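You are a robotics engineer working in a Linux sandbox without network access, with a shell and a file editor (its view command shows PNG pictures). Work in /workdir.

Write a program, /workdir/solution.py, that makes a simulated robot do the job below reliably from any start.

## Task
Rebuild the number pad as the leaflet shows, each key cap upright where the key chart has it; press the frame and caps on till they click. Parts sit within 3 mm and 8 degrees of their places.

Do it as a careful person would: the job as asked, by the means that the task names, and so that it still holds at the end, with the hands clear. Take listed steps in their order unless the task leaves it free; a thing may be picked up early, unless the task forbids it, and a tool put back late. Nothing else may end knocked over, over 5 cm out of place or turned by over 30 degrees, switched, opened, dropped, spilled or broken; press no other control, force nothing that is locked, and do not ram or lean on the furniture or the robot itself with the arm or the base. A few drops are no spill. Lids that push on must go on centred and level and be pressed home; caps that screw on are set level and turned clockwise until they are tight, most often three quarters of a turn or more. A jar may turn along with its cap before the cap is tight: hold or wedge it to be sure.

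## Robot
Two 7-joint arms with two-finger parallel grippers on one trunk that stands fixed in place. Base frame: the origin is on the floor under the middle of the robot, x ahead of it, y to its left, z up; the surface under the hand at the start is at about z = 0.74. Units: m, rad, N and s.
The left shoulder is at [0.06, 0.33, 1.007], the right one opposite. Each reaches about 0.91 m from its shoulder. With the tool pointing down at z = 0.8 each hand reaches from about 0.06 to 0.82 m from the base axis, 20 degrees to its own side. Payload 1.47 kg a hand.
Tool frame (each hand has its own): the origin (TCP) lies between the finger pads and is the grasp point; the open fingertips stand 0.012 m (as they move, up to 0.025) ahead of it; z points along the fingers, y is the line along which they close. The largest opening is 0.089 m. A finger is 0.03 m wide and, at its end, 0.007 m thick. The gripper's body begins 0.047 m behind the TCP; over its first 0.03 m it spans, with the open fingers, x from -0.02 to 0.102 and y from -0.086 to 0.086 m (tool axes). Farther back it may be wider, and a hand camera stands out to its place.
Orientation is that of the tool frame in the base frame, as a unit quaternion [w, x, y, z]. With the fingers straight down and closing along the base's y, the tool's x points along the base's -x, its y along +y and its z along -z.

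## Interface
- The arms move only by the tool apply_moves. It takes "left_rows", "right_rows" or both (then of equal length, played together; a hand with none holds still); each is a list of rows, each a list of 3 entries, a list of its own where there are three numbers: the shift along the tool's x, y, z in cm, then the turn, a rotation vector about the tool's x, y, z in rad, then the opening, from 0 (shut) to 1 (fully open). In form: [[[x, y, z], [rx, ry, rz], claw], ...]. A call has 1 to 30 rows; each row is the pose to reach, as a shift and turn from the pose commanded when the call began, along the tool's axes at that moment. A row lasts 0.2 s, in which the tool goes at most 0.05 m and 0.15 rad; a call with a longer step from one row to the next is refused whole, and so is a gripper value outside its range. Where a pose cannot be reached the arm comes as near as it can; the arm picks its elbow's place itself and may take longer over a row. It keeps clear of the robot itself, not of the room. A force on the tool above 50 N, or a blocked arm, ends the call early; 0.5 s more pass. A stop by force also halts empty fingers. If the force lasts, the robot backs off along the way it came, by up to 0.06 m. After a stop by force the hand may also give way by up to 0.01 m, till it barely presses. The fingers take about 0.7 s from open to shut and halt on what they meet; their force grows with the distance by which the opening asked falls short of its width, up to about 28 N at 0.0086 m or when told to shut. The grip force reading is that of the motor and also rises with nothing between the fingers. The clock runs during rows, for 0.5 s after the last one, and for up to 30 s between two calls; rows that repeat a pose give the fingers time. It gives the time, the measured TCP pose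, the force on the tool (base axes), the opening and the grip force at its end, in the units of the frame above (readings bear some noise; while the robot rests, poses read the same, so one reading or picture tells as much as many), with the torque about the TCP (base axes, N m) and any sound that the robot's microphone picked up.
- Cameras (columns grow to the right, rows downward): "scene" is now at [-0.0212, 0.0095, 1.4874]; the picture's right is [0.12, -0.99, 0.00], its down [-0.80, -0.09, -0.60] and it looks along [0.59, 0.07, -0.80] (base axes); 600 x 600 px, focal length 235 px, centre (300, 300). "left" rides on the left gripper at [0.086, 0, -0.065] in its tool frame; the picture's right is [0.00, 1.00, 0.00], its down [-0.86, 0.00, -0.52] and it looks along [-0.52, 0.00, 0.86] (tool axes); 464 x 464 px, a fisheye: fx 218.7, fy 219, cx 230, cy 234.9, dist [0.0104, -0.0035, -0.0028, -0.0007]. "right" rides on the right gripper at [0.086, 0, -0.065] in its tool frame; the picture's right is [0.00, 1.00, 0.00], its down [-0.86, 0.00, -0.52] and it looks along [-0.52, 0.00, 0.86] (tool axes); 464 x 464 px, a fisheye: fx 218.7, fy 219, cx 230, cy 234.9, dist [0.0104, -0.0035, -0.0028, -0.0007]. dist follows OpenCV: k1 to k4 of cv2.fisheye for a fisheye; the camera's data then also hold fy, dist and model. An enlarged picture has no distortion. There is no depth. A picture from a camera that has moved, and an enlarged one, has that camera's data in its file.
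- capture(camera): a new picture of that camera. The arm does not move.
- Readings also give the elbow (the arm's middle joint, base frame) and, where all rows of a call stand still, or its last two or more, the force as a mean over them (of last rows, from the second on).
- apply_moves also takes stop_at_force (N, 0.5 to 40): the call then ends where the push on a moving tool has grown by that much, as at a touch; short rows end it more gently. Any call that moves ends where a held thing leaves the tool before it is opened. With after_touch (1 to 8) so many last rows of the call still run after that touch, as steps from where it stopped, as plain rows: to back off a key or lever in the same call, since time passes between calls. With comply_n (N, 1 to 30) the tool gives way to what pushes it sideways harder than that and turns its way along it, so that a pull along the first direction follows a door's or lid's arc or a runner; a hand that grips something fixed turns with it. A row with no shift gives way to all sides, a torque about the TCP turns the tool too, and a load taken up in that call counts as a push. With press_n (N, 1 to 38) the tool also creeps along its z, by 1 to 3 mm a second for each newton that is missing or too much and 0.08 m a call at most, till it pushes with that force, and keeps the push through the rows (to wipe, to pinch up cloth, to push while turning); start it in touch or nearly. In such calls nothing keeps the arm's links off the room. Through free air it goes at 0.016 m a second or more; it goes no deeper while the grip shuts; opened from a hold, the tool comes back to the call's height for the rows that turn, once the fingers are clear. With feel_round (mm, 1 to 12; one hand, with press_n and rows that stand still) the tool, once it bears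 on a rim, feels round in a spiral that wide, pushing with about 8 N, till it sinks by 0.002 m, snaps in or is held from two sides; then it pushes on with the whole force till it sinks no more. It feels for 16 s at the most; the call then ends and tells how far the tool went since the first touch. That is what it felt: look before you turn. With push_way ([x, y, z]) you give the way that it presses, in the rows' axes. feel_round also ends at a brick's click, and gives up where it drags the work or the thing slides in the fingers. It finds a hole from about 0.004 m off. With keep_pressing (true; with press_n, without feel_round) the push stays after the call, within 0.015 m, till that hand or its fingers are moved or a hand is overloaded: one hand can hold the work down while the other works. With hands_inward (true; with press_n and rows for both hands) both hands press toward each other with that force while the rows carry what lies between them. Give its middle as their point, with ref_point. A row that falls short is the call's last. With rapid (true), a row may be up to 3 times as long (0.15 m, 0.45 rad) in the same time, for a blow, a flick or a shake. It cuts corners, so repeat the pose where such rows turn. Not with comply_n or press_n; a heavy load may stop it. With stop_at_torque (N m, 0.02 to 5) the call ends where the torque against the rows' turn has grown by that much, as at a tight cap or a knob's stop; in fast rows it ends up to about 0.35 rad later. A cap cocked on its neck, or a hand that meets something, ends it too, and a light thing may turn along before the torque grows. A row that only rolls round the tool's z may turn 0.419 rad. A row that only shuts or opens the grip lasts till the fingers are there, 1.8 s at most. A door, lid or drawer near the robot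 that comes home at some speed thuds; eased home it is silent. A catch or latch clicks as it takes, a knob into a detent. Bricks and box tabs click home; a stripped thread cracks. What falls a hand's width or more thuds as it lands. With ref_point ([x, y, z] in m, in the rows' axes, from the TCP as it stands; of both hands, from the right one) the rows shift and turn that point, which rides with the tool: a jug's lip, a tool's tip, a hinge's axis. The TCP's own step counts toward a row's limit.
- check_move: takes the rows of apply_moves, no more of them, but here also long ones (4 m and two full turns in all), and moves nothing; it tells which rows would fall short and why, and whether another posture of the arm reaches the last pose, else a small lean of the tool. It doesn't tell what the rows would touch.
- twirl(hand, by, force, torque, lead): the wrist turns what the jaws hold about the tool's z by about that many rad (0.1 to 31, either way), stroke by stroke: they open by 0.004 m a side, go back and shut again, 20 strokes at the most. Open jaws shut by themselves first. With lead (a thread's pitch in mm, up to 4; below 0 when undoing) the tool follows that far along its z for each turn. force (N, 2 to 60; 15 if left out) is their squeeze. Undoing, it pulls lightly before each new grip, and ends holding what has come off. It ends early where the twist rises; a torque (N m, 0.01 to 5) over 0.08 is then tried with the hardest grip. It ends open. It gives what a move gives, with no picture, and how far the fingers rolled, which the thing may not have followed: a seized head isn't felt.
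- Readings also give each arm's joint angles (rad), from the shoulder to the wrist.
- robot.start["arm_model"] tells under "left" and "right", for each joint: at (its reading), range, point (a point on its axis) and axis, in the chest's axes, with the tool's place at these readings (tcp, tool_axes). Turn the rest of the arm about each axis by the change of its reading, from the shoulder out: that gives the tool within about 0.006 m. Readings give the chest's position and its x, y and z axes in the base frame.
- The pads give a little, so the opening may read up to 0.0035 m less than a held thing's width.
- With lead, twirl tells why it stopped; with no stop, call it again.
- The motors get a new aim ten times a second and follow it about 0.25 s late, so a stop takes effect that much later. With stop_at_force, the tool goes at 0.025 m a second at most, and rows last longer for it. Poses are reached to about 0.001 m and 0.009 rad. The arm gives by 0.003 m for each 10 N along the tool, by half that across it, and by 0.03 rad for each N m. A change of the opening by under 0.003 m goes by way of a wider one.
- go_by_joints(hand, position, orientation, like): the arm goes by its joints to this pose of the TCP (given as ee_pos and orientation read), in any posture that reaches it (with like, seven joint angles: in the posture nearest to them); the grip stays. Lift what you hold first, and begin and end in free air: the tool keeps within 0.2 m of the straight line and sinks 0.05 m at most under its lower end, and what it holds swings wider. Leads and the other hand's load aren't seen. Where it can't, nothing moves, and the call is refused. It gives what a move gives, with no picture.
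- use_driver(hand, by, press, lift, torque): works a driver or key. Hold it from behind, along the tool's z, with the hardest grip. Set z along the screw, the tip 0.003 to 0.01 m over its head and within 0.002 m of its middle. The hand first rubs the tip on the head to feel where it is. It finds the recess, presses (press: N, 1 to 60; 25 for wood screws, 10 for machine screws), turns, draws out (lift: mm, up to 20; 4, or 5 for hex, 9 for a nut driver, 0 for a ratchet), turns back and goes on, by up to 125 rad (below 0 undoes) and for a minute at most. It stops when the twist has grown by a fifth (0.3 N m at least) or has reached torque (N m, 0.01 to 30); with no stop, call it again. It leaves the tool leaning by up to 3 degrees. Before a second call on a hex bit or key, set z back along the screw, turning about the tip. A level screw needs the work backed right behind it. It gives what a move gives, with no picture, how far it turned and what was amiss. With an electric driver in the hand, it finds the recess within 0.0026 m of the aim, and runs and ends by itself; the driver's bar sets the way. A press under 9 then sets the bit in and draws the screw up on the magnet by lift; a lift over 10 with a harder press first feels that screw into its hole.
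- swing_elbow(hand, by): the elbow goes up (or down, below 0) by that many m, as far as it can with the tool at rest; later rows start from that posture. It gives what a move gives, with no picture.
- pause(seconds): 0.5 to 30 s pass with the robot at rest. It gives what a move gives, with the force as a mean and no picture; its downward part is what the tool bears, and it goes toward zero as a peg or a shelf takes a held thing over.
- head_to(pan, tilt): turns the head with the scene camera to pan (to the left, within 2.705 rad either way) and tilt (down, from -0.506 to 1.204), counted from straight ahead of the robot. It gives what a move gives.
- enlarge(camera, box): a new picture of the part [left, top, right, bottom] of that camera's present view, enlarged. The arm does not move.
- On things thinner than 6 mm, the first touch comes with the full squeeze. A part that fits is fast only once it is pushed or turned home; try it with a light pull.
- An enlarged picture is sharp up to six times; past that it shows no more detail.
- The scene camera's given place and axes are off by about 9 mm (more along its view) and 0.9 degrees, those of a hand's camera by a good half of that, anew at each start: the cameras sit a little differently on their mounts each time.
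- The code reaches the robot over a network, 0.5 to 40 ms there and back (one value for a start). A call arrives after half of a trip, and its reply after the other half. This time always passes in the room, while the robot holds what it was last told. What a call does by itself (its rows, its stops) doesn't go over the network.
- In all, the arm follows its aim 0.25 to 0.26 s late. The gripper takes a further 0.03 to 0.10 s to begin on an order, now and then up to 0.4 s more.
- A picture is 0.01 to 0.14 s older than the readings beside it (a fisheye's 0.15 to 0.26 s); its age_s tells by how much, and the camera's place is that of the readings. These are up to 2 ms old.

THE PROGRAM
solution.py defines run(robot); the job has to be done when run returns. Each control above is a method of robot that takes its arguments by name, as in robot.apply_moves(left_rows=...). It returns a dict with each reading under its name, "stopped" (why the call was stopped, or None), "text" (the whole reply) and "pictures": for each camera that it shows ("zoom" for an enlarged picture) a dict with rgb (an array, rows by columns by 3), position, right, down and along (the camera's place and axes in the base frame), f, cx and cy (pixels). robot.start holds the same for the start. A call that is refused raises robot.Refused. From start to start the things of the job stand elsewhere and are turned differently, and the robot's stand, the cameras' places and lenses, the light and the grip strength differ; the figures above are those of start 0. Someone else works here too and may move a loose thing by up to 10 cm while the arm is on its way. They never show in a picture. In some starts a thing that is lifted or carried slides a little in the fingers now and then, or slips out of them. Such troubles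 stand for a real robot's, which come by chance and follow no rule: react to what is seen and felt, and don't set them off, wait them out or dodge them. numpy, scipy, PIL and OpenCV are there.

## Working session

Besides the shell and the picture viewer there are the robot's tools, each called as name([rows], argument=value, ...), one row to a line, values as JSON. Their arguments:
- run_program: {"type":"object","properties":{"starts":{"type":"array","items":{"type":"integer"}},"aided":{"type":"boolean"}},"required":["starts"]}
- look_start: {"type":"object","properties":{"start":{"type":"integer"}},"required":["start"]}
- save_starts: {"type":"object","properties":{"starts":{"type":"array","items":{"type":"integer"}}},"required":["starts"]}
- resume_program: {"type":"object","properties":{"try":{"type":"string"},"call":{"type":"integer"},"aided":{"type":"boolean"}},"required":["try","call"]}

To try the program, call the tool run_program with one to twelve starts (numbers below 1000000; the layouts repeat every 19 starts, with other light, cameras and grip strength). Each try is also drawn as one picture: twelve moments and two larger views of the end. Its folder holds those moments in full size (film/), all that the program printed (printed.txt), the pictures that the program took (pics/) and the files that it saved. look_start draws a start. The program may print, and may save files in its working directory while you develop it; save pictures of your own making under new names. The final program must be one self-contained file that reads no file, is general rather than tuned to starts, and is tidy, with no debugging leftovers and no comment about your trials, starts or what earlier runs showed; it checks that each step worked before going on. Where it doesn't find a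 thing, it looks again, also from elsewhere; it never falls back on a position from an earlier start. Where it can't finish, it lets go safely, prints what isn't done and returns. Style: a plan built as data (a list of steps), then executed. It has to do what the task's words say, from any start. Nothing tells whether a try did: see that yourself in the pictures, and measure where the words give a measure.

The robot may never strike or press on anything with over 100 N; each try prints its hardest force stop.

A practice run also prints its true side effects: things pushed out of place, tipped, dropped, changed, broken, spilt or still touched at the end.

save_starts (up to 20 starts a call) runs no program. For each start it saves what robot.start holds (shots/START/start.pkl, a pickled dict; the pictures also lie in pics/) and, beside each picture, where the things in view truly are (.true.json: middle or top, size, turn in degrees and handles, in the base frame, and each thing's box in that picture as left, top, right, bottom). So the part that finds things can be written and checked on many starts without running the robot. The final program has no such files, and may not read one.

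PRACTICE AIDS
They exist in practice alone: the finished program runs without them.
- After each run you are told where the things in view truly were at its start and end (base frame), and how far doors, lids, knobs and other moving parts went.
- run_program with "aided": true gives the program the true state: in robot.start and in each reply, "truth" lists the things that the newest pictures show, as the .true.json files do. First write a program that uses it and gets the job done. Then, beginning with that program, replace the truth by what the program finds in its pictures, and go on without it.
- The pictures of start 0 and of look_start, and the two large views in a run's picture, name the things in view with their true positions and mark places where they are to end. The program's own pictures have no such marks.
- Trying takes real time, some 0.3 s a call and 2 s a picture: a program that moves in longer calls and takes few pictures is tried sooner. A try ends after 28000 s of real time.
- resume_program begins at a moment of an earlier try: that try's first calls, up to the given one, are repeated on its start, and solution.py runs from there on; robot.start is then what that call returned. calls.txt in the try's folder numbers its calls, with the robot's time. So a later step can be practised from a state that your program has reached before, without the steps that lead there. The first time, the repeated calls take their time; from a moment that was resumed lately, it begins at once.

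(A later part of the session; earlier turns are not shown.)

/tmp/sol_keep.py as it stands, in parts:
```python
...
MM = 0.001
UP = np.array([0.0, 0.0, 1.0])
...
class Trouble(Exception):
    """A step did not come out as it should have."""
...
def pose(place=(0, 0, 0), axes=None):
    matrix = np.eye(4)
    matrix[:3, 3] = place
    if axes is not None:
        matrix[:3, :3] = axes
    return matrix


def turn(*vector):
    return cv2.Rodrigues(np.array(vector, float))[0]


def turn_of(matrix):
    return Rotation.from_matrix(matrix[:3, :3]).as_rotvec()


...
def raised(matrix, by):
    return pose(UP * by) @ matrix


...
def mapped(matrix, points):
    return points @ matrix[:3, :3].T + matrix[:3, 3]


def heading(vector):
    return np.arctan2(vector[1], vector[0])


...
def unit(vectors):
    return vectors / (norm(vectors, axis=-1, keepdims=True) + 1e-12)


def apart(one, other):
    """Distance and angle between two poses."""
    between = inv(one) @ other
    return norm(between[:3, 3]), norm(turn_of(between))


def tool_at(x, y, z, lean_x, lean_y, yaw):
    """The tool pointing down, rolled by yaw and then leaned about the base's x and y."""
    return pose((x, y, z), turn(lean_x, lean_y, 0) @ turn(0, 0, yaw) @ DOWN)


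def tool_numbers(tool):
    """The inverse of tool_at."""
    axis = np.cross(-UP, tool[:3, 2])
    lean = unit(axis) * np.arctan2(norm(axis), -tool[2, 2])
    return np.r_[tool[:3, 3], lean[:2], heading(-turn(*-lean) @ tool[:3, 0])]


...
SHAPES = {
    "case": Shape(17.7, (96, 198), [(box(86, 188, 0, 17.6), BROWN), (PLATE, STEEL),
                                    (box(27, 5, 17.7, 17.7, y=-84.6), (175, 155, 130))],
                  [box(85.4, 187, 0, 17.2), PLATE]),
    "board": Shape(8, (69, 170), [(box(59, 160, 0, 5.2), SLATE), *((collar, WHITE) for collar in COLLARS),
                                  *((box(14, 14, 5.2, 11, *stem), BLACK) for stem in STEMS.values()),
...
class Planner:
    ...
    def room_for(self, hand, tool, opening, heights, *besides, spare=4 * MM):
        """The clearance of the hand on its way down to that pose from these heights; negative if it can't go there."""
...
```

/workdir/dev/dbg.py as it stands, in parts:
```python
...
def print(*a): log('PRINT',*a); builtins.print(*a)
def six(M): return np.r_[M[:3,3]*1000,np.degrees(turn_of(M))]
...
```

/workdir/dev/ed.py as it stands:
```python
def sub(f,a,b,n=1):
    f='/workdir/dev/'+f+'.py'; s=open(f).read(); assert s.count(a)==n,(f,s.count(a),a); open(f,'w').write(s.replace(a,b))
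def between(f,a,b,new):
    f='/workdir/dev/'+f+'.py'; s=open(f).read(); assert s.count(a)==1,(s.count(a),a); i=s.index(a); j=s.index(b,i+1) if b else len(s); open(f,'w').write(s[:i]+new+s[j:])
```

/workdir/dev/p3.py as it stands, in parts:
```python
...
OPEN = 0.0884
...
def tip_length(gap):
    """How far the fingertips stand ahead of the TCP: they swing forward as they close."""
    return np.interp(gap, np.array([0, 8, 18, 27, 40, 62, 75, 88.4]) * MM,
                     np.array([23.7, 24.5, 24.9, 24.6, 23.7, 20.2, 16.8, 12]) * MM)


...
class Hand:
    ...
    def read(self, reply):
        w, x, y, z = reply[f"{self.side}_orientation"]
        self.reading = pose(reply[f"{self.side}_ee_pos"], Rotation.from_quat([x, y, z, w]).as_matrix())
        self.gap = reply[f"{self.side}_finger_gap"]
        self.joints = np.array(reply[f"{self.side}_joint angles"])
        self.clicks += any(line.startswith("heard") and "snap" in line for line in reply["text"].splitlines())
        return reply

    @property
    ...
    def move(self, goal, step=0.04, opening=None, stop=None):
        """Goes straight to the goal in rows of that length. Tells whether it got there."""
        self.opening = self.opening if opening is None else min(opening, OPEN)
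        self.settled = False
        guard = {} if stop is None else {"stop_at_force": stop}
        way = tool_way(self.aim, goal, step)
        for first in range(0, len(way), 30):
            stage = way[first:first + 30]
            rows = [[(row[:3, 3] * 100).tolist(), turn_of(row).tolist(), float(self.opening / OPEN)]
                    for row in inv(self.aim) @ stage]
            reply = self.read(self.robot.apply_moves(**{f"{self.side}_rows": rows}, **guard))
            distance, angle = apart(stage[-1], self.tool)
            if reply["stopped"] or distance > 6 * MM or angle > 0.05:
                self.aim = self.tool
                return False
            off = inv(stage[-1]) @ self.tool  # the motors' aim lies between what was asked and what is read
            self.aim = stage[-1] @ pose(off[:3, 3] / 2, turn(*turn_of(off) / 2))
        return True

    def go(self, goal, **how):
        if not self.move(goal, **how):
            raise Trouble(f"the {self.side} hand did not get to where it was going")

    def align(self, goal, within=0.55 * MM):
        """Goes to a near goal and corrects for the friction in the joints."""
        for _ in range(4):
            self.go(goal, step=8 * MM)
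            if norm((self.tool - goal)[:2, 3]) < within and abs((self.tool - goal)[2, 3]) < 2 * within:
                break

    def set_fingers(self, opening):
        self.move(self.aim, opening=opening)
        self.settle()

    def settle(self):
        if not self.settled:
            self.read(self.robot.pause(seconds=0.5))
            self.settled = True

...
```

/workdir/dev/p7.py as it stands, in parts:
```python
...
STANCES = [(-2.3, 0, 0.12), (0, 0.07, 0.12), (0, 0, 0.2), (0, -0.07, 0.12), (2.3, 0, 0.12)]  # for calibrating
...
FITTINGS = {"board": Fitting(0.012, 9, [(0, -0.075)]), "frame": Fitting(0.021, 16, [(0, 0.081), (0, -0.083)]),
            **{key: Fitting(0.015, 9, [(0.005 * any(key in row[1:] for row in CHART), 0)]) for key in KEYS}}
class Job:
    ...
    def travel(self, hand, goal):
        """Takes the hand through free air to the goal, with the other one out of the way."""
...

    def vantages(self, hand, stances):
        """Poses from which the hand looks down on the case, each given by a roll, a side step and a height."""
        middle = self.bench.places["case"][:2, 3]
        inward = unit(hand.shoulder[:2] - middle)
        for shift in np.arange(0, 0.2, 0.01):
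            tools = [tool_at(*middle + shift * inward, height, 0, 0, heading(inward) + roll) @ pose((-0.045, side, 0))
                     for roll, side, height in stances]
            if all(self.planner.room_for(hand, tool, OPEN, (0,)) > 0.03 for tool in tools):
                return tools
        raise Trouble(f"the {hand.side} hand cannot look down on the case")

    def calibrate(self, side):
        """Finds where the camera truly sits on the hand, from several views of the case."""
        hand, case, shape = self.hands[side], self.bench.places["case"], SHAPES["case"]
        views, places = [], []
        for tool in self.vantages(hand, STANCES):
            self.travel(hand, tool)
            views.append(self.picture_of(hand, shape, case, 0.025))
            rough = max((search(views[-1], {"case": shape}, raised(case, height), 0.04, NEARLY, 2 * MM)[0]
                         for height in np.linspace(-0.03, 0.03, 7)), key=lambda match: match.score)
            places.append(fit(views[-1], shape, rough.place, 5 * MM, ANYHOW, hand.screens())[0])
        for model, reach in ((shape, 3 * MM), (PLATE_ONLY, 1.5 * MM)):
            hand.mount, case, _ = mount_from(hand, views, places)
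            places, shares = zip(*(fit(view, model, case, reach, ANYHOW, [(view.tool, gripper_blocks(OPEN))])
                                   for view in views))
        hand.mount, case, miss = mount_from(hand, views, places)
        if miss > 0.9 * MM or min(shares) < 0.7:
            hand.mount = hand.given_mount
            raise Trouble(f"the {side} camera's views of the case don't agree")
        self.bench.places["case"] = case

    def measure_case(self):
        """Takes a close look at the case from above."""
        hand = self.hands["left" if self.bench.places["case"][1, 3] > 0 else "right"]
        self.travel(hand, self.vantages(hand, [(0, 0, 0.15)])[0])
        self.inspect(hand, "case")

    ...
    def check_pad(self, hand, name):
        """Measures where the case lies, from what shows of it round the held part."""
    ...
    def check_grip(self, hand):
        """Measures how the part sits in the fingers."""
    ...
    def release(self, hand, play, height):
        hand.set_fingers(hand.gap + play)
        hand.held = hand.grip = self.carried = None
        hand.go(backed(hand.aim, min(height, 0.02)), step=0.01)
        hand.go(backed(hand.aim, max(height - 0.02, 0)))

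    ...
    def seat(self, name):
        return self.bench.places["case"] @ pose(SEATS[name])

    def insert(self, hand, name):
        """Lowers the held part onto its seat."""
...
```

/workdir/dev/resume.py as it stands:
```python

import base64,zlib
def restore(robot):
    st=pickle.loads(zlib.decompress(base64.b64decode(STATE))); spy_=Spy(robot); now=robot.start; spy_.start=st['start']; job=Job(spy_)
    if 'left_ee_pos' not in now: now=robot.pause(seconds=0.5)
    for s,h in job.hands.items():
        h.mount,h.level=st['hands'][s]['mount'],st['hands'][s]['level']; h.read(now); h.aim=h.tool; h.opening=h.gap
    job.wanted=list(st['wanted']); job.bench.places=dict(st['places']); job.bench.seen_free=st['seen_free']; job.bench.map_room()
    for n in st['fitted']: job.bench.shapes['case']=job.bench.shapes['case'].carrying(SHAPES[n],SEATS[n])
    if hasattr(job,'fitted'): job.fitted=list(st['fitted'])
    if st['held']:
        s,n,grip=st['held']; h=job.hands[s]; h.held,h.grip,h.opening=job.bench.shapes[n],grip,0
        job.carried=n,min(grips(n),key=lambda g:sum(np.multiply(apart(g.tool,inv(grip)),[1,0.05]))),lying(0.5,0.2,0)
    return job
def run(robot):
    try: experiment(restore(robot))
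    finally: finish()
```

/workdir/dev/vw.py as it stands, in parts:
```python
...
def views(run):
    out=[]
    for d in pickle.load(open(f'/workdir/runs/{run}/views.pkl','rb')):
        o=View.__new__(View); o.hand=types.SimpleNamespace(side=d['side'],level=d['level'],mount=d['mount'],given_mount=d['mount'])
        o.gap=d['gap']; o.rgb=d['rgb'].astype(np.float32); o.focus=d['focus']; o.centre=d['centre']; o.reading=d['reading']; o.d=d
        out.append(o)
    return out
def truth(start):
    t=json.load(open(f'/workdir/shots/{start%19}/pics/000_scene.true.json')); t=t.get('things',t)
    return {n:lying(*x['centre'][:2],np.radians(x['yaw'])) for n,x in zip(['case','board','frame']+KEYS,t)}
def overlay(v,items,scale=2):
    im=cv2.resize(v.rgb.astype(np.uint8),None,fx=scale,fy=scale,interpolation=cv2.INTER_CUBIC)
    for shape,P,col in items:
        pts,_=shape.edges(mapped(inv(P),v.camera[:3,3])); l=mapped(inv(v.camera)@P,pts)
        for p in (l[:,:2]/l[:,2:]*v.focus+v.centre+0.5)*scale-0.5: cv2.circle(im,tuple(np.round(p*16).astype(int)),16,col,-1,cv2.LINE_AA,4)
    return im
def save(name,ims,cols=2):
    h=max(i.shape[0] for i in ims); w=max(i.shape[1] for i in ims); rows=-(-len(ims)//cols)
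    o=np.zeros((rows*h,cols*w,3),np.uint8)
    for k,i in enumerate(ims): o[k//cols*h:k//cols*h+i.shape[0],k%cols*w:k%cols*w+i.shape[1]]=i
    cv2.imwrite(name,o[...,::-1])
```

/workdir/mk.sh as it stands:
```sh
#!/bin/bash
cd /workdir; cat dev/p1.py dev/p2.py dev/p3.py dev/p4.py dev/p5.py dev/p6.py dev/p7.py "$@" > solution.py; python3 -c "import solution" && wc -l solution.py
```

```bash
cd /workdir && tail -3 runs/021_start50/trace.txt | cut -c1-1200; grep -h "inserted frame\|inserted board" runs/019_start*/log.txt; grep -n -A16 "PICK board" runs/019_start38/log.txt | head -40;  grep -n -A16 "PICK board" runs/019_start42/log.txt | head -24
```

```text
#3 apply_moves {'left_rows': (25, [0.02, 0.0, 2.4], [0.0, -0.001, -0.001], 0.0), 'stop_at_force': 2.5} -> time: 306.6 | left_ee_pos: [0.6322, 0.0502, 0.7789] | left_orientation: [-0.001, -0.019, 1.0, 0.0] | left_wrist_force: [-0.4, 1.6, -0.7] | left_torque: [0.01, -0.07, 0.05] | left_finger_gap: 0.0861 | left_gripper_force: 27.4 | left_joint angles: [0.742, 0.829, -0.391, 1.442, 0.354, 0.942, -2.847] | right_ee_pos: [0.28, -0.2699, 1.2006] | right_orientation: [-0.002, 1.0, 0.0, 0.0] | right_wrist_force: [0.5, 0.8, 0.4] | right_torque: [0.0, -0.01, 0.02] | right_finger_gap: 0.0886 | right_gripper_force: 0.1 | right_joint angles: [-0.71, -0.845, 0.403, 1.92, 0.333, 2.004, -0.29] | left joints allow a turn about the tool's z of: [0.698, -6.283] | stopped in row 20 (left hand): the force on the tool changed by as much as was asked; the commanded pose now lies on the row's line, as far along as the tool got
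#4 apply_moves {'left_rows': (5, [0, 0, 0], [0, 0, 0], 0), 'press_n': 20, 'feel_round': 3} -> time: 309.3 | left_ee_pos: [0.6307, 0.0508, 0.7737] | left_orientation: [0.002, -0.023, 1.0, 0.002] | left_wrist_force: [3.8, -0.1, -1.8] | left_mean force: [-3.28, 1.56, 8.19] | left_torque: [0.15, 0.36, 0.05] | left_finger_gap: 0.0861 | left_gripper_force: 28.1 | left_joint angles: [0.74, 0.829, -0.38, 1.459, 0.344, 0.918, -2.833] | right_ee_pos: [0.2801, -0.2699, 1.2006] | right_orientation: [-0.002, 1.0, 0.0, 0.0] | right_wrist_force: [-0.2, -0.2, -0.7] | right_mean force: [-0.07, -0.08, -0.03] | right_torque: [-0.01, 0.01, 0.03] | right_finger_gap: 0.0886 | right_gripper_force: 0.0 | right_joint angles: [-0.71, -0.845, 0.403, 1.92, 0.333, 2.004, -0.29] | left joints allow a turn about the tool's z of: [0.873, -6.283] | the left tool went since the first touch: [-0.0012, 0.0008, -0.0043] | heard: snap | stopped in row 5 (left hand): it sank and bears again, or is held from two sides; the commanded pose is now the measured one
#5 pause {'seconds': 0.5} -> time: 310.4 | left_ee_pos: [0.6306, 0.0508, 0.7737] | left_orientation: [0.002, -0.023, 1.0, 0.002] | left_wrist_force: [-1.2, 1.4, 0.6] | left_mean force: [0.15, 0.6, 0.71] | left_torque: [-0.1, -0.43, 0.02] | left_finger_gap: 0.0861 | left_gripper_force: 27.5 | left_joint angles: [0.74, 0.829, -0.38, 1.459, 0.344, 0.918, -2.833] | right_ee_pos: [0.28, -0.2699, 1.2006] | right_orientation: [-0.002, 1.0, 0.0, 0.0] | right_wrist_force: [-1.3, 0.1, -0.2] | right_mean force: [-0.15, 0.24, -0.11] | right_torque: [-0.02, -0.01, 0.02] | right_finger_gap: 0.0886 | right_gripper_force: 0.0 | right_joint angles: [-0.71, -0.845, 0.403, 1.92, 0.333, 2.004, -0.29]
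 413.5 #350   inserted board [ 0.1 -0.3  1.  -0.3  0.2  0. ]
 452.0 #382   inserted frame [-0.   0.6 -0.6  0.2 -0.1 -0.1]
 232.7 #180   inserted board [-0.   0.5 -0.3  0.5 -0.   0. ]
 435.4 #342   inserted frame [-0.1 -0.3 -0.4 -0.1 -0.2  0.2]
 200.1 #158   inserted board [-0.6 -0.3  0.1 -0.   0.4  0. ]
 232.1 #187   inserted frame [ 0.6  0.8 -0.1  0.1  0.1  0.2]
 229.4 #182   inserted board [-0.6 -0.8  1.2  0.  -0.2 -0.1]
 261.6 #209   inserted frame [ 0.1  0.8  0.1  0.1 -0.1  0.1]
 196.1 #157   inserted board [ 0.1 -0.2 -0.2 -0.1  0.2  0. ]
 323.2 #261   inserted frame [-0.1 -1.2 -0.1 -0.  -0.3 -0. ]
 199.0 #152   inserted board [-0.3  1.2 -0.2  0.1  0.1  0. ]
 241.1 #187   inserted frame [-0.2 -0.9 -0.   0.1 -0.1  0. ]
 202.8 #162   inserted board [-0.3 -0.7  0.2 -0.   0.2  0. ]
 239.3 #193   inserted frame [-0.2 -0.5  2.6 -0.  -0.4 -0.3]
 210.7 #157   inserted board [ 0.1 -0.5  0.4  0.  -0.  -0. ]
 244.8 #189   inserted frame [-0.  -0.5 -0.1 -0.   0.2  0. ]
 270.2 #211   inserted board [ 0.1  0.1  0.8  0.1  0.  -0. ]
 317.6 #249   inserted board [ 0.1 -0.2  0.4  0.2  0.   0.2]
 351.6 #279   inserted frame [-0.   0.7 -0.1  0.1  0.1 -0.1]
28: 173.8 #129 PICK board left cost 0.5 rank 0.0 final [631.2 184.5]
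29- 176.1 #132     rec ['board'] [631.2 184.5] ('board', 1.7, array([ 0.3, -0.3, -0. ,  0. ,  0. ,  0. ])) grain 0.42
30- 184.4 #138   picked True gap 58.8
31- 186.4 #141   grip share 0.92 [ 0.2  0.9  0.1  0.3 -0.8  0.1] gap 58.8
32- 188.9 #144   pad share 1.00 [ 0.4  0.  -0.   0.  -0.   0. ] grain 0.40
33- 191.8 #148     align off [ 0.4 -0.2  0.7]
34- 194.0 #149     apply_moves STOP stopped in row 8 (left hand): the force on the tool changed by as much as was asked; the commanded pose now li []
35- 197.2 #153   grip share 0.93 [-0.   1.1  0.2  0.2  0.4  0.2] gap 58.8
36- 199.4 #156   pad share 0.97 [-0.   0.6  0.   0.   0.  -0. ] grain 0.41
37- 202.9 #159     apply_moves STOP stopped in row 7 (left hand): the force on the tool changed by as much as was asked; the commanded pose now li []
38- 206.1 #163   grip share 0.91 [-0.1  1.   0.1  0.6  0.6  0.1] gap 58.8
39- 208.3 #166   pad share 1.00 [-0.2 -0.1  0.   0.   0.  -0. ] grain 0.40
40- 213.5 #171     apply_moves STOP stopped in row 8 (left hand): the force on the tool changed by as much as was asked; the commanded pose now li []
41- 216.9 #175   grip share 0.93 [-0.1  1.   0.1  0.9  0.7  0.1] gap 58.8
42- 219.2 #178   pad share 1.00 [ 0.1 -0.  -0.   0.  -0.   0.1] grain 0.40
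43- 221.9 #180     apply_moves STOP stopped in row 7 (left hand): the force on the tool changed by as much as was asked; the commanded pose now li []
44- 224.1 #182 PRINT Trouble while trying to set the switch board on the case's pegs: board does not go onto its seat.
--
68: 287.5 #233 PICK board left cost 0.5 rank 0.0 final [631.6 180.5]
69- 289.8 #236     rec ['board'] [631.6 180.5] ('board', 1.71, array([ 0.6, -0.5, -0. ,  0. , -0. , -0.1])) grain 0.42
70- 297.9 #242   picked True gap 58.7
71- 300.0 #245   grip share 0.90 [ 0.3 -1.   0.2  0.2 -1.1  0. ] gap 58.7
72- 302.4 #248   pad share 1.00 [ 0.1  0.9 -0.   0.   0.   0. ] grain 0.40
73- 306.2 #251     apply_moves STOP stopped in row 9 (left hand): the force on the tool changed by as much as was asked; the commanded pose now li []
74- 309.4 #255   grip share 0.97 [ 0.2 -1.2 -0.1  0.1 -0.4 -0. ] gap 58.7
75- 311.6 #258   pad share 1.00 [-0.1 -0.4  0.   0.   0.  -0. ] grain 0.40
76- 314.6 #260     apply_moves STOP stopped in row 8 (left hand): the force on the tool changed by as much as was asked; the commanded pose now li []
77- 317.7 #264   grip share 0.95 [-0.  -0.8  0.3  0.4  0.4  0. ] gap 58.7
78- 320.0 #267   pad share 0.97 [ 0.3  0.  -0.  -0.  -0.   0.1] grain 0.40
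79- 322.7 #269     apply_moves STOP stopped in row 7 (left hand): the force on the tool changed by as much as was asked; the commanded pose now li []
80- 325.9 #273   grip share 0.92 [-0.  -0.9  0.2  0.6  0.5 -0. ] gap 58.7
81- 328.1 #276   pad share 1.00 [-0.3  0.  -0.  -0.  -0.  -0.1] grain 0.40
82- 331.0 #278     apply_moves STOP stopped in row 8 (left hand): the force on the tool changed by as much as was asked; the commanded pose now li []
83- 333.1 #280 PRINT Trouble while trying to set the switch board on the case's pegs: board does not go onto its seat.
84- 333.1 #280 RECOVER
--
104: 391.7 #329 PICK board left cost 0.5 rank 0.0 final [628.9 181.5]
105- 394.0 #332     rec ['board'] [628.9 181.5] ('board', 1.7, array([ 0.4, -0.5, -0. ,  0. ,  0. ,  0. ])) grain 0.42
106- 403.6 #340   picked True gap 58.9
107- 405.7 #343   grip share 0.89 [ 0.3  0.4  0.9  0.5 -0.7  0. ] gap 58.9
29: 171.2 #125 PICK board left cost 2.7 rank 0.0 final [613.   87.9]
30- 180.4 #131     rec ['board'] [613.   87.9] ('board', 1.65, array([-0.5, -0.8, -0. , -0. , -0. , -0.1])) grain 0.42
31- 190.7 #140   picked True gap 59.0
32- 193.5 #144   grip share 0.96 [-0.3 -1.  -0.7  0.2  0.4 -0.2] gap 59.0
33- 195.9 #147   pad share 0.97 [-0.1  0.   0.   0.  -0.  -0.2] grain 0.40
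34- 198.9 #149     apply_moves STOP stopped in row 9 (left hand): the force on the tool changed by as much as was asked; the commanded pose now li []
35- 202.1 #153   grip share 0.93 [-0.2 -0.6 -0.3  0.5  0.3 -0.2] gap 59.0
36- 204.4 #156   pad share 1.00 [-0.4  0.3 -0.  -0.   0.  -0. ] grain 0.40
37- 207.4 #160     align off [ 0.8 -0.  -0.2]
38- 209.7 #161     apply_moves STOP stopped in row 9 (left hand): the force on the tool changed by as much as was asked; the commanded pose now li []
39- 212.9 #165   grip share 0.94 [-0.3 -0.7 -0.4  0.5  0.3 -0.2] gap 59.0
40- 215.1 #168   pad share 1.00 [ 0.4  0.  -0.  -0.   0.   0. ] grain 0.40
41- 216.6 #170     align off [-0.2 -0.4  0.8]
42- 218.5 #171     apply_moves STOP stopped in row 7 (left hand): the force on the tool changed by as much as was asked; the commanded pose now li []
43- 221.7 #175   grip share 0.91 [-0.4 -0.7 -0.2  0.4  1.1 -0.3] gap 59.0
44- 223.9 #178   pad share 1.00 [-0.1  0.   0.   0.  -0.  -0. ] grain 0.40
45- 228.3 #181     apply_moves STOP stopped in row 11 (left hand): the force on the tool changed by as much as was asked; the commanded pose now l []
```

```bash
cd /workdir && cat > /tmp/e1.py <<'EOF'

def experiment(job):
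    side=[s for s,h in job.hands.items() if h.held][0]; hand=job.hands[side]; name=job.carried[0]
    fitting=FITTINGS[name]
    def tool(height): return raised(job.seat(name)@inv(hand.grip),height)
    def at(): return six(inv(job.seat(name))@hand.tool@hand.grip)
    job.check_grip(hand); job.check_pad(hand,name); print('grip',six(hand.grip),'case',six(job.bench.places['case']))
    for dx,dy in [(0,0),(0,0),(1.5,0),(-1.5,0),(0,2.5),(0,-2.5)]:
        off=pose(job.seat(name)[:3,:3]@np.array([dx,dy,0])*MM)
        hand.align(off@tool(fitting.approach)); print('aligned',at())
        print(hand.move(off@tool(-3*MM),step=1.0*MM,stop=2.5),'touch',at())
        r=hand.read(job.robot.apply_moves(**{f'{side}_rows':[[[0,0,0],[0,0,0],0]]*5},press_n=9,feel_round=4)); print('felt',at(),r['stopped'],[l for l in r['text'].splitlines() if 'since' in l],r['time'])
        hand.settled=False; hand.settle(); hand.aim=hand.tool; print('rest',at())
        hand.go(raised(hand.aim,0.018),step=0.005); job.check_grip(hand); job.check_pad(hand,name); print('grip',six(hand.grip),'case',six(job.bench.places['case']))
EOF
python3 dev/mkres.py 019_start38 144 /tmp/e1.py
```

```text
1357 solution.py
from views 144 ['install', 'insert', 'check_pad'] board
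```

resume_program(try="019_start38", call=144)

```text
start 38: the program crashed; ended at 242 s after 34 calls; force stops 0; side effects: np board is still touched; picture: runs/022_start38/film.png
truly, at the start (base frame, m): keypad case middle [0.614, 0.052, 0.753], turned -101.0 degrees; switch board middle [0.631, 0.184, 0.746], turned -85.0 degrees; top frame middle [0.549, 0.304, 0.752], turned 105.0 degrees; key cap middle [0.631, -0.081, 0.746], turned -151.0 degrees; key cap middle [0.376, 0.048, 0.746], turned -123.0 degrees; key cap middle [0.729, -0.062, 0.746], turned 35.0 degrees; key cap middle [0.441, -0.023, 0.746], turned 64.0 degrees; key cap middle [0.581, -0.043, 0.746], turned -78.0 degrees; key cap middle [0.746, 0.16, 0.746], turned 175.0 degrees; key cap middle [0.448, -0.167, 0.746], turned 141.0 degrees; key cap middle [0.701, -0.127, 0.746], turned -107.0 degrees; key cap middle [0.519, -0.157, 0.746], turned 81.0 degrees; key cap middle [0.684, -0.185, 0.746], turned 37.0 degrees; key cap middle [0.444, 0.059, 0.746], turned -155.0 degrees; key cap middle [0.467, 0.179, 0.746], turned -4.0 degrees; key cap middle [0.584, -0.123, 0.746], turned 78.0 degrees
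truly, at the end (base frame, m): keypad case middle [0.609, 0.054, 0.753], turned -105.0 degrees; switch board middle [0.607, 0.055, 0.775], turned -105.0 degrees; top frame middle [0.549, 0.304, 0.752], turned 105.0 degrees; key cap middle [0.631, -0.081, 0.746], turned -151.0 degrees; key cap middle [0.376, 0.048, 0.746], turned -123.0 degrees; key cap middle [0.441, -0.023, 0.746], turned 64.0 degrees; key cap middle [0.581, -0.043, 0.746], turned -78.0 degrees; key cap middle [0.746, 0.16, 0.746], turned 175.0 degrees; key cap middle [0.448, -0.167, 0.746], turned 141.0 degrees; key cap middle [0.701, -0.127, 0.746], turned -107.0 degrees; key cap middle [0.519, -0.157, 0.746], turned 81.0 degrees; key cap middle [0.684, -0.185, 0.746], turned 37.0 degrees; key cap middle [0.444, 0.059, 0.746], turned -155.0 degrees; key cap middle [0.467, 0.179, 0.746], turned -4.0 degrees; key cap middle [0.584, -0.123, 0.746], turned 78.0 degrees; leaflet middle [0.869, 0.161, 0.873], turned -90.0 degrees
grip [  0.5   0.1  21.6 127.4 127.1   0.1] case [ 615.    51.5    0.    -0.     0.  -100.4]
aligned [ 0.1  0.1 12.2  0.  -0.1 -0.1]
False touch [ 0.1 -0.   7.1 -0.1 -0.1 -0.1]
felt [-0.1 -1.9  0.1  0.  -0.2  0.2] stopped in row 5 (left hand): it sank and bears again, or is held from two sides; the commanded pose is now the measured one ['the left tool went since the first touch: [-0.0019, 0.0005, -0.007]'] 198.0
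rest [-0.  -1.8  0.   0.2 -0.2  0.2]
grip [  0.3   0.1  21.5 127.3 127.1   0.8] case [ 615.    51.5    0.    -0.     0.  -100.5]
aligned [-0.2 -0.3 11.4 -0.3 -0.1  0.3]
False touch [-0.2 -0.   7.4 -0.3 -0.1  0.3]
felt [-0.  -1.9 -0.1 -0.3  0.  -0. ] stopped in row 5 (left hand): it sank and bears again, or is held from two sides; the commanded pose is now the measured one ['the left tool went since the first touch: [-0.0013, 0.0003, -0.0065]'] 207.0
rest [ 0.  -1.7 -0.1 -0.2  0.1 -0. ]
grip [  0.3   0.1  21.4 127.2 127.    0.6] case [ 614.5   51.8   -0.    -0.     0.  -100.4]
aligned [ 1.1  0.1 11.7  0.   0.  -0.1]
False touch [ 1.7 -0.3  7.  -0.1  0.1 -0.2]
felt [ 0.1 -1.8 -0.1 -0.1  0.   0.1] stopped in row 5 (left hand): it sank and bears again, or is held from two sides; the commanded pose is now the measured one ['the left tool went since the first touch: [-0.0012, 0.0013, -0.0065]'] 216.1
rest [ 0.2 -1.8 -0.1 -0.1  0.   0.1]
grip [  0.3   0.   21.4 127.1 127.    1. ] case [ 614.5   51.7   -0.    -0.     0.  -100.4]
aligned [-1.8 -0.  11.9  0.3 -0.  -0.1]
False touch [-1.  -0.3  6.9  0.2 -0.2 -0.1]
felt [-1.7 -6.1 -0.4  0.3  0.2 -4.1] None ['the left tool went since the first touch: [-0.0049, 0.0022, -0.0004]'] 240.0
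rest [-1.7 -6.1 -0.4  0.3  0.2 -4.1]
Traceback (most recent call last):
  File "solution.py", line 1342, in run
    try: experiment(restore(robot))
         ~~~~~~~~~~^^^^^^^^^^^^^^^^
  File "solution.py", line 1357, in experiment
    hand.go(raised(hand.aim,0.018),step=0.005); job.check_grip(hand); job.check_pad(hand,name); print('grip',six(hand.grip),'case',six(job.bench.places['case']))
    ~~~~~~~^^^^^^^^^^^^^^^^^^^^^^^^^^^^^^^^^^^
  File "solution.py", line 429, in go
    raise Trouble(f"the {self.side} hand did not get to where it was going")
<run_path>.Trouble: the left hand did not get to where it was going
```

```bash
cd /workdir/dev && cat > /tmp/a.py <<'EOF'
import sys; sys.path.insert(0,'/workdir/dev')
from vw import *
V=views('022_start38')
for v in V: print(v.d['call'],v.d['who'],six(v.camera))
a,b=V[2],V[3]
grip=b.d['grip']; case=V[4].d['places']['case']
save('/tmp/o.png',[overlay(a,[(SHAPES['board'],a.tool@grip,(255,0,0))]),overlay(b,[(SHAPES['case'],case,(255,0,0))])])
EOF
python3 /tmp/a.py
```

```text
1 ['check_grip'] [ 702.88   31.17  126.35   99.57 -120.59  -35.22]
2 ['check_pad'] [ 702.88   31.17  126.35   99.57 -120.58  -35.22]
12 ['check_grip'] [ 702.17   32.28  128.72   99.51 -120.21  -33.54]
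13 ['check_pad'] [ 702.17   32.28  128.72   99.51 -120.21  -33.54]
20 ['check_grip'] [ 702.89   32.    127.86   99.19 -120.63  -33.68]
21 ['check_pad'] [ 702.89   32.01  127.86   99.19 -120.63  -33.68]
28 ['check_grip'] [ 701.45   33.    129.11   99.46 -120.65  -33.48]
29 ['check_pad'] [ 701.45   33.    129.11   99.46 -120.65  -33.48]
```

View /tmp/o.png

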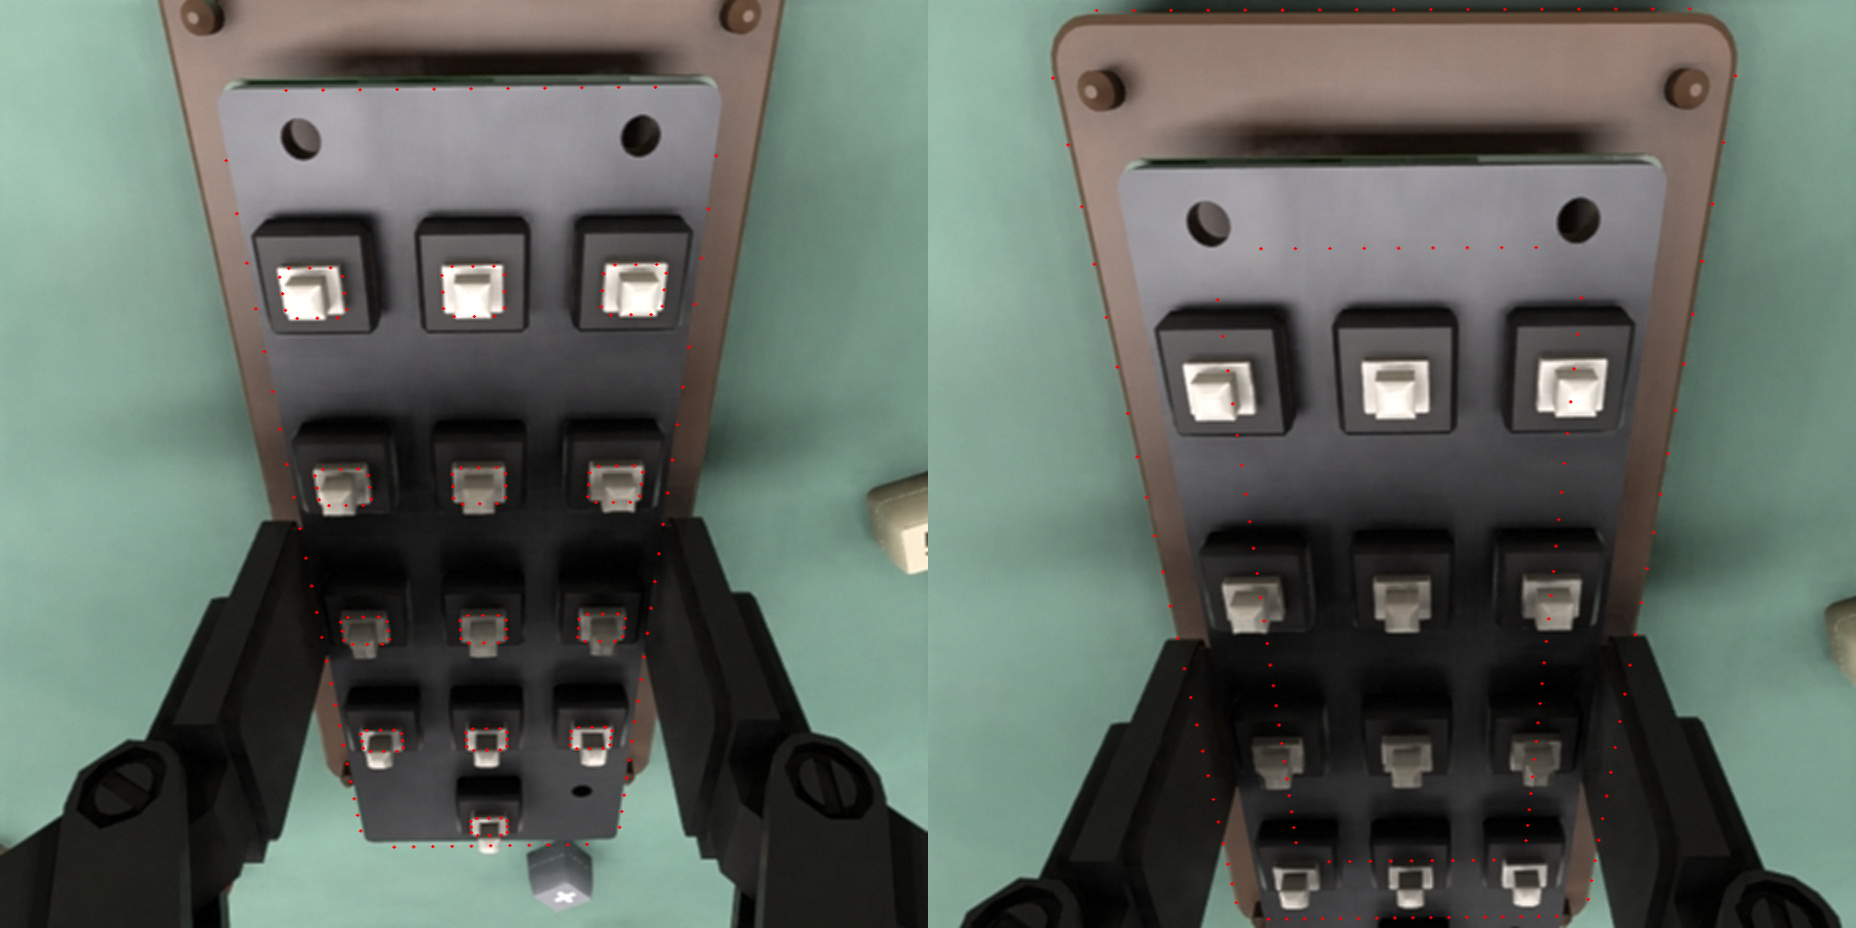

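```bash
cd /workdir/dev && cat > /tmp/a.py <<'EOF'
import sys; sys.path.insert(0,'/workdir/dev')
from vw import *
V=views('019_start38')
i=[i for i,v in enumerate(V) if 'measure_case' in v.d['who']][0]
v=V[i]; case=V[i+1].d['places']['case']; print(six(case),six(v.d['places']['case']),six(truth(38)['case']))
W=views('019_start39'); C=[w for w in W if 'calibrate' in w.d['who']][:5]
print(six(C[0].d['places']['case']),six(truth(39)['case']))
save('/tmp/o.png',[overlay(v,[(SHAPES['case'],case,(255,0,0))],3)],1)
save('/tmp/o2.png',[overlay(w,[(SHAPES['case'],w.d['places']['case'],(255,0,0))],1) for w in C],3)
EOF
python3 /tmp/a.py; head -20 ../runs/019_start39/log.txt
```

```text
[ 614.15   52.02    0.     -0.      0.   -100.5 ] [ 614.09   52.2     0.     -0.     -0.   -100.5 ] [ 614.   51.    0.   -0.   -0. -101.]
[ 464.08 -218.3     0.      0.      0.    104.62] [ 475. -213.    0.    0.    0.  104.]
  14.1 #9     rec ['case'] [924.2 380.3] None grain 0.55
  17.6 #14     rec ['case'] [ 465.4 -215.2] ('case', 1.88, array([-2.5,  2.3,  0.6,  0.9,  0.3, -3.4])) grain 0.66
  39.9 #28     apply_moves STOP stopped in row 19 (left hand): the force on the tool changed by as much as was asked; the commanded pose now l []
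  56.5 #39     apply_moves STOP stopped in row 19 (right hand): the force on the tool changed by as much as was asked; the commanded pose now  []
  84.9 #63     mount left [-6.  28.8 28.1  7.7  2.6  0.2] miss 38.85
  84.9 #63     mount left [-5.  28.2 27.5  7.7  1.3  2.3] miss 4.82
  84.9 #63     mount left [-4.2 28.3 27.2  7.7  1.4  1.9] miss 1.52
  84.9 #63 PRINT Trouble while trying to calibrate the left camera: the left camera's views of the case don't agree.
  84.9 #63 RECOVER
  96.4 #73     rec ['case'] [923.8 380. ] None grain 0.55
 101.3 #78     rec ['case'] [ 465.7 -214.9] ('case', 1.88, array([-2.8,  2.4, -0.1,  1. ,  0.3, -3.4])) grain 0.66
 135.0 #105     mount left [-4.  31.8 37.6  8.1  3.1 -0.1] miss 39.20
 135.0 #105     mount left [-3.5 31.1 37.6  8.2  2.2  1.6] miss 6.34
 135.0 #105     mount left [-2.9 31.4 37.3  8.3  2.4  0.9] miss 2.58
 135.0 #105 PRINT Trouble while trying to calibrate the left camera: the left camera's views of the case don't agree.
 135.0 #105 RECOVER
 146.6 #115     rec ['case'] [927.3 379.2] None grain 0.55
 151.5 #120     rec ['case'] [ 465.6 -215.4] ('case', 1.88, array([-2.3,  2.1, -0.4,  0.9,  0.3, -3.4])) grain 0.66
 185.5 #147     mount left [-2.1 31.2 35.2  8.   2.6 -0.1] miss 38.57
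 185.5 #147     mount left [-0.6 28.2 34.1  7.7  1.9  0.4] miss 5.79
```

View /tmp/o.png

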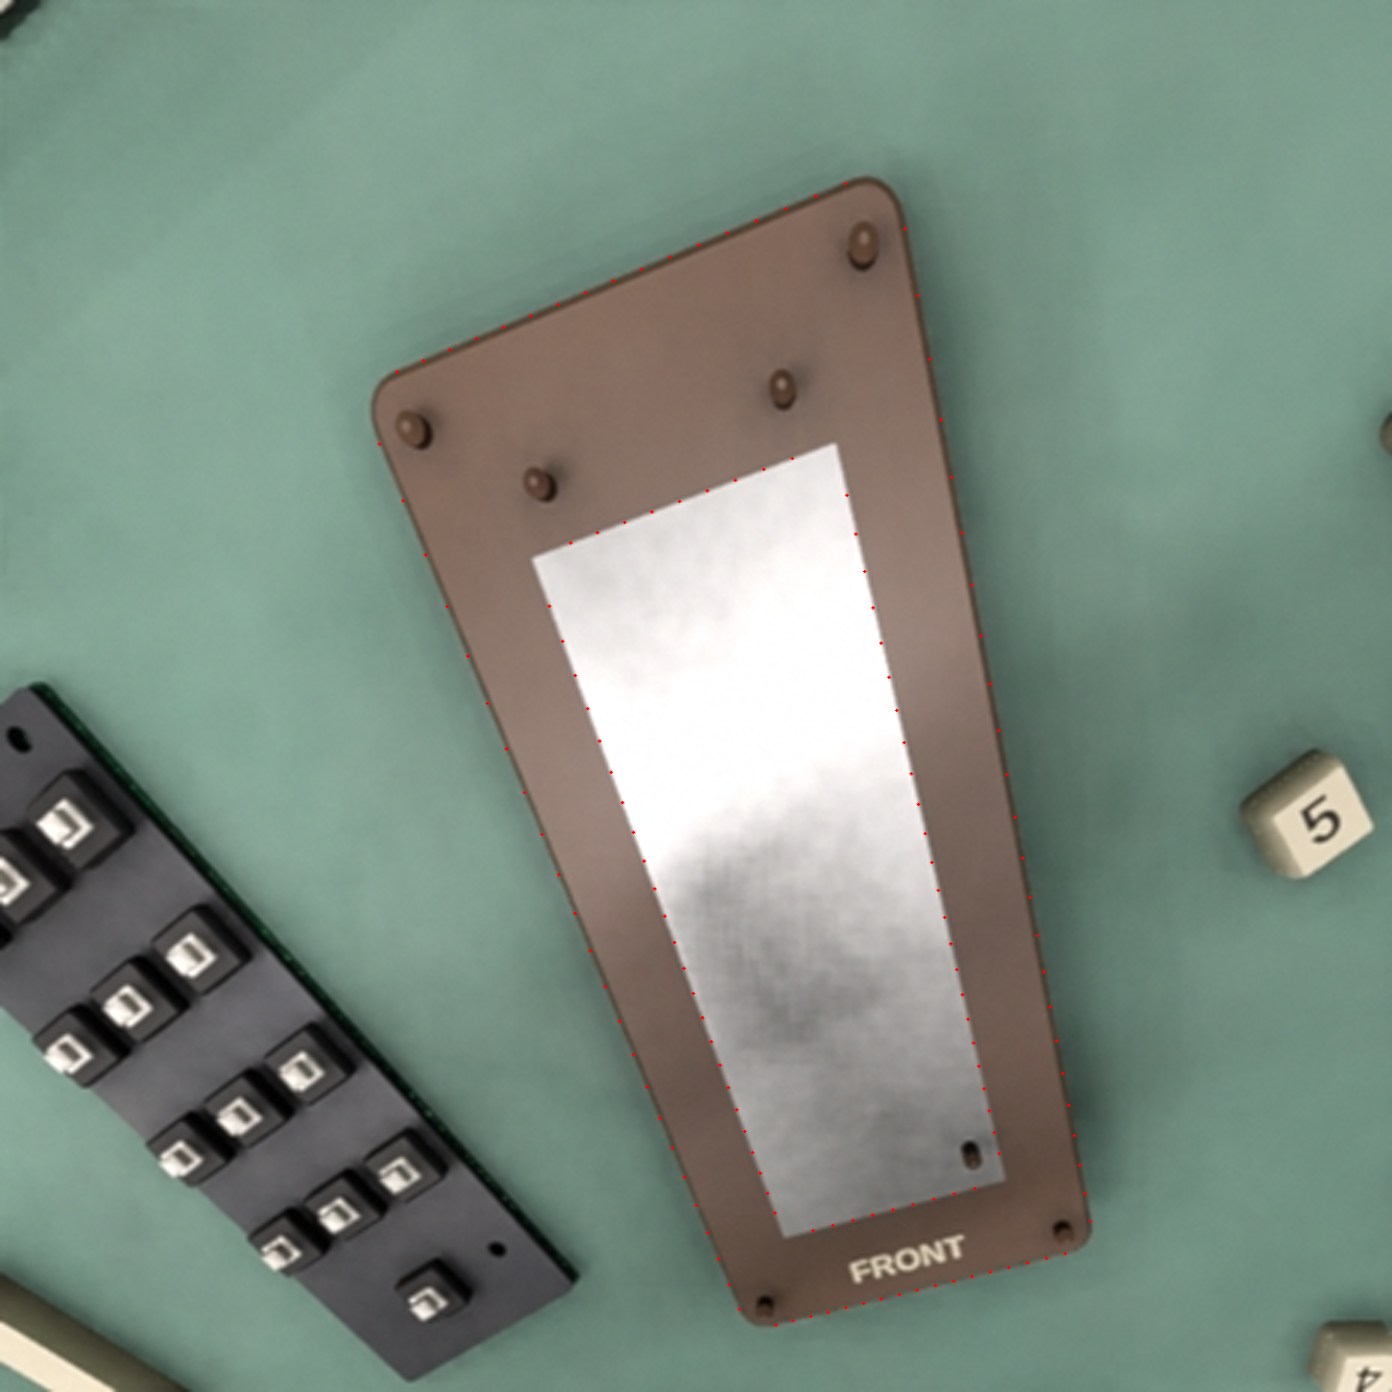

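View /tmp/o2.png

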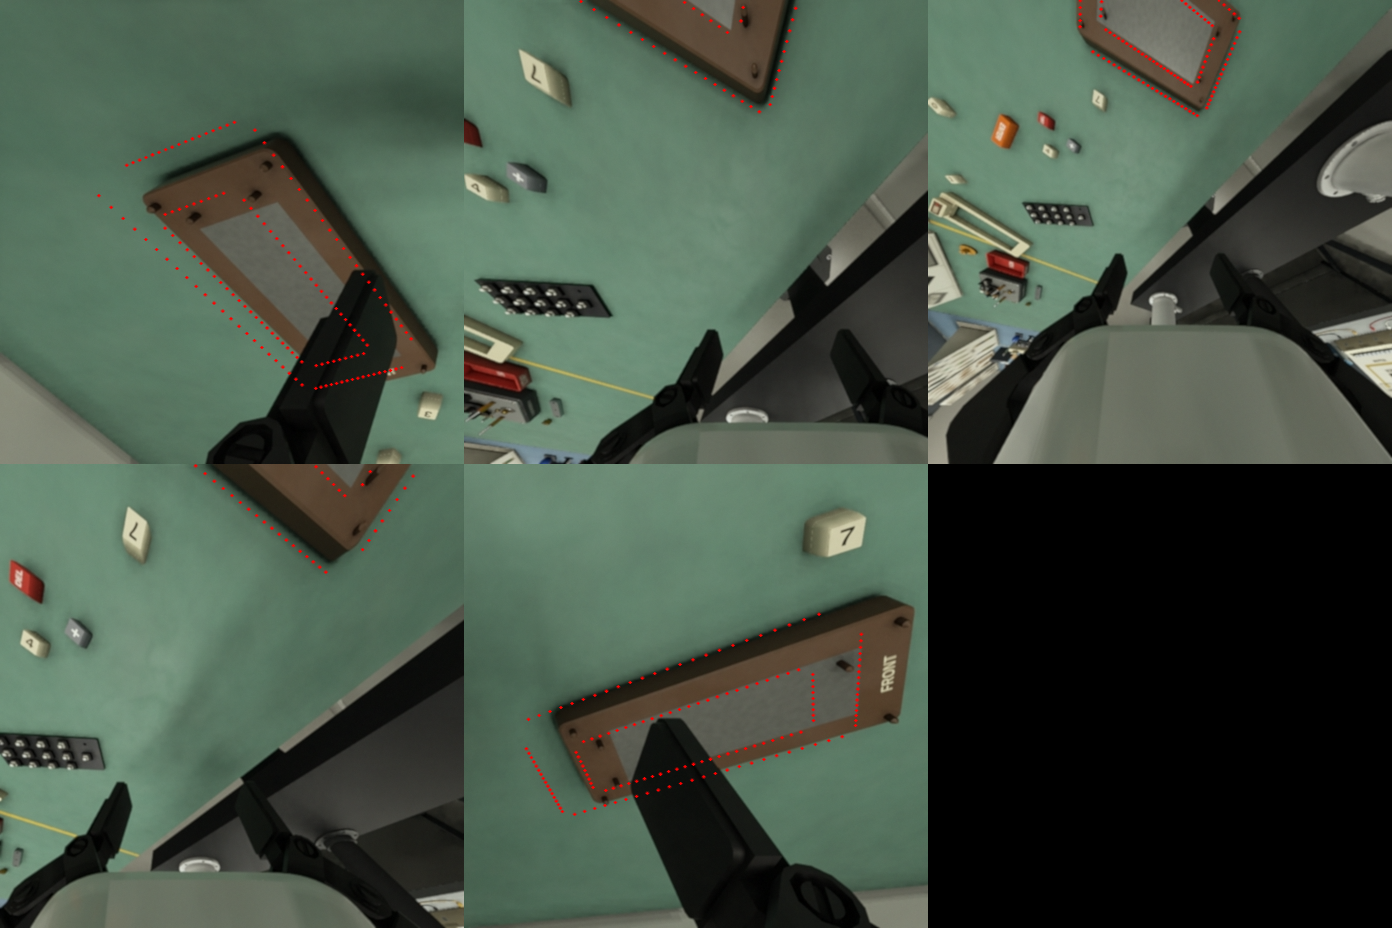

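```bash
cd /workdir && cp -r dev /tmp/dev_ctx_a && cat > /tmp/f.py <<'EOF'
import sys; sys.path.insert(0,'/workdir/dev')
from ed import *
sub('p3','''        self.joints = np.array(reply[f"{self.side}_joint angles"])
''','''        self.joints = np.array(reply[f"{self.side}_joint angles"])
        self.loaded = norm(reply[f"{self.side}_wrist_force"]) > 3.5
        self.stopped = reply.get("stopped")
''')
between('p3','''            reply = self.read(self.robot.apply_moves(**{f"{self.side}_rows": rows}, **guard))''','''    def align(''','''            self.read(self.robot.apply_moves(**{f"{self.side}_rows": rows}, **guard))
            distance, angle = apart(stage[-1], self.tool)
            astray = self.stopped or distance > 6 * MM or angle > 0.05
            # The motors' aim lies between what was asked and what is read; under load the arm gives.
            share, off = (0 if self.loaded and not self.stopped else 1 if astray else 0.5), inv(stage[-1]) @ self.tool
            self.aim = stage[-1] @ pose(off[:3, 3] * share, turn(*turn_of(off) * share))
            if astray:
                return False
        return True

    def go(self, goal, **how):
        if not self.move(goal, **how) and (self.stopped or self.loaded or not self.move(goal, **how)):
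            raise Trouble(f"the {self.side} hand did not get to where it was going")

    def push(self, goal, force):
        """Goes down to the goal and as much farther as it takes to push with that force."""
        self.move(raised(goal, -(3 + 0.4 * force) * MM), step=1.5 * MM, stop=force)
        self.settle()

    def feel_round(self, force):
        """Bears down and circles till what it holds sinks in, then pushes with that force."""
        rows = [[[0, 0, 0], [0, 0, 0], float(self.opening / OPEN)]] * 5
        self.read(self.robot.apply_moves(**{f"{self.side}_rows": rows}, press_n=force, feel_round=3))
        self.aim, self.settled = self.tool, False
        self.settle()

''')
between('p7','    def vantages(','    def calibrate(','''    def vantages(self, hand, middle, stances):
        """Poses from which the hand looks down on a point, each given by a roll, a side step and a height.

        They all lean toward the shoulder as far as it takes to reach them.
        """
        inward = unit((hand.shoulder - middle) * [1, 1, 0])
        for lean in np.arange(0, 0.7, 0.05):
            centre = pose(middle, turn(*np.cross(UP, inward) * lean))
            tools = [centre @ tool_at(0, 0, height, 0, 0, heading(inward) + roll) @ pose((-0.045, side, 0))
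                     for roll, side, height in stances]
            if all(self.planner.room_for(hand, tool, OPEN, (0,)) > 0.03 for tool in tools):
                return tools
        raise Trouble(f"the {hand.side} hand has no room to look down from")

''')
sub('p7','self.vantages(hand, STANCES)','self.vantages(hand, case[:3, 3], STANCES)')
sub('p7','self.vantages(hand, [(0, 0, 0.15)])','self.vantages(hand, self.bench.places["case"][:3, 3], [(0, 0, 0.15)])')
EOF
python3 /tmp/f.py; grep -n -A12 "PICK frame" runs/019_start46/log.txt | head -30
cat > /tmp/e1.py <<'EOF'

def experiment(job):
    side=[s for s,h in job.hands.items() if h.held][0]; hand=job.hands[side]; name=job.carried[0]
    fitting=FITTINGS[name]
    def tool(height): return raised(job.seat(name)@inv(hand.grip),height)
    def at(): return six(inv(job.seat(name))@hand.tool@hand.grip)
    job.check_grip(hand); job.check_pad(hand,name)
    hand.align(tool(fitting.approach)); print('aligned',at())
    hand.push(tool(0),9); print('pushed',at(),hand.clicks)
    job.release(hand,9*MM,0.03); roll=tool_numbers(hand.tool)[5]
    for force in (2,16,25):
      for spot,top in [((0,0.081),0.0249),((0,-0.083),0.0128),((0.037,0),0.0128)]:
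        t=tool_at(*mapped(job.seat(name),np.r_[spot,top+tip_length(0)]),0,0,roll)
        job.travel(hand,raised(t,0.03)); hand.go(raised(t,0.02),opening=0); hand.align(raised(t,0.009)); hand.push(t,force)
        print(force,spot,(hand.tool-t)[:3,3]*1000,hand.clicks); hand.go(raised(hand.aim,0.04),step=0.02)
EOF
python3 dev/mkres.py 019_start46 189 /tmp/e1.py
```

```text
39: 209.1 #169 PICK frame left cost 3.3 rank 2.5 final [605.2 341.8]
40- 214.4 #174     rec ['frame'] [605.2 341.8] ('frame', 1.53, array([ 0.8,  0.4,  0. , -0. , -0. , -0.1])) grain 0.65
41- 218.0 #177     align off [0.  0.4 0.7]
42- 224.5 #181   picked True gap 54.1
43- 231.7 #187   grip share 0.69 [-1.1 -1.1 -0.5 -0.4 -0.2 -0.8] gap 54.1
44- 233.7 #190   pad share 0.97 [-0.2  0.9 -0.  -0.   0.   0. ] grain 0.50
45- 239.3 #193   inserted frame [-0.2 -0.5  2.6 -0.  -0.4 -0.3]
46- 258.2 #208   pressed frame False
47- 260.0 #211   home frame True ('1.00', array([ 0.2, -0.9,  0. , -0. ,  0. , -0.1]))
48- 260.0 #211 PICK 7 left cost 0.4 rank 0.0 final [413.2  70.6]
49- 266.9 #214     rec ['7', '8'] [413.2  70.6] ('7', 1.14, array([-0.3, -0.4, -0. ,  0. , -0. ,  0.6])) grain 0.12
50- 274.4 #220   picked True gap 15.7
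51- 279.1 #225   grip share 1.00 [ 0.2 -0.  -0.  -0.2  1.3  0.2] gap 15.7
1376 solution.py
from views 187 ['install', 'insert', 'check_grip'] frame
```

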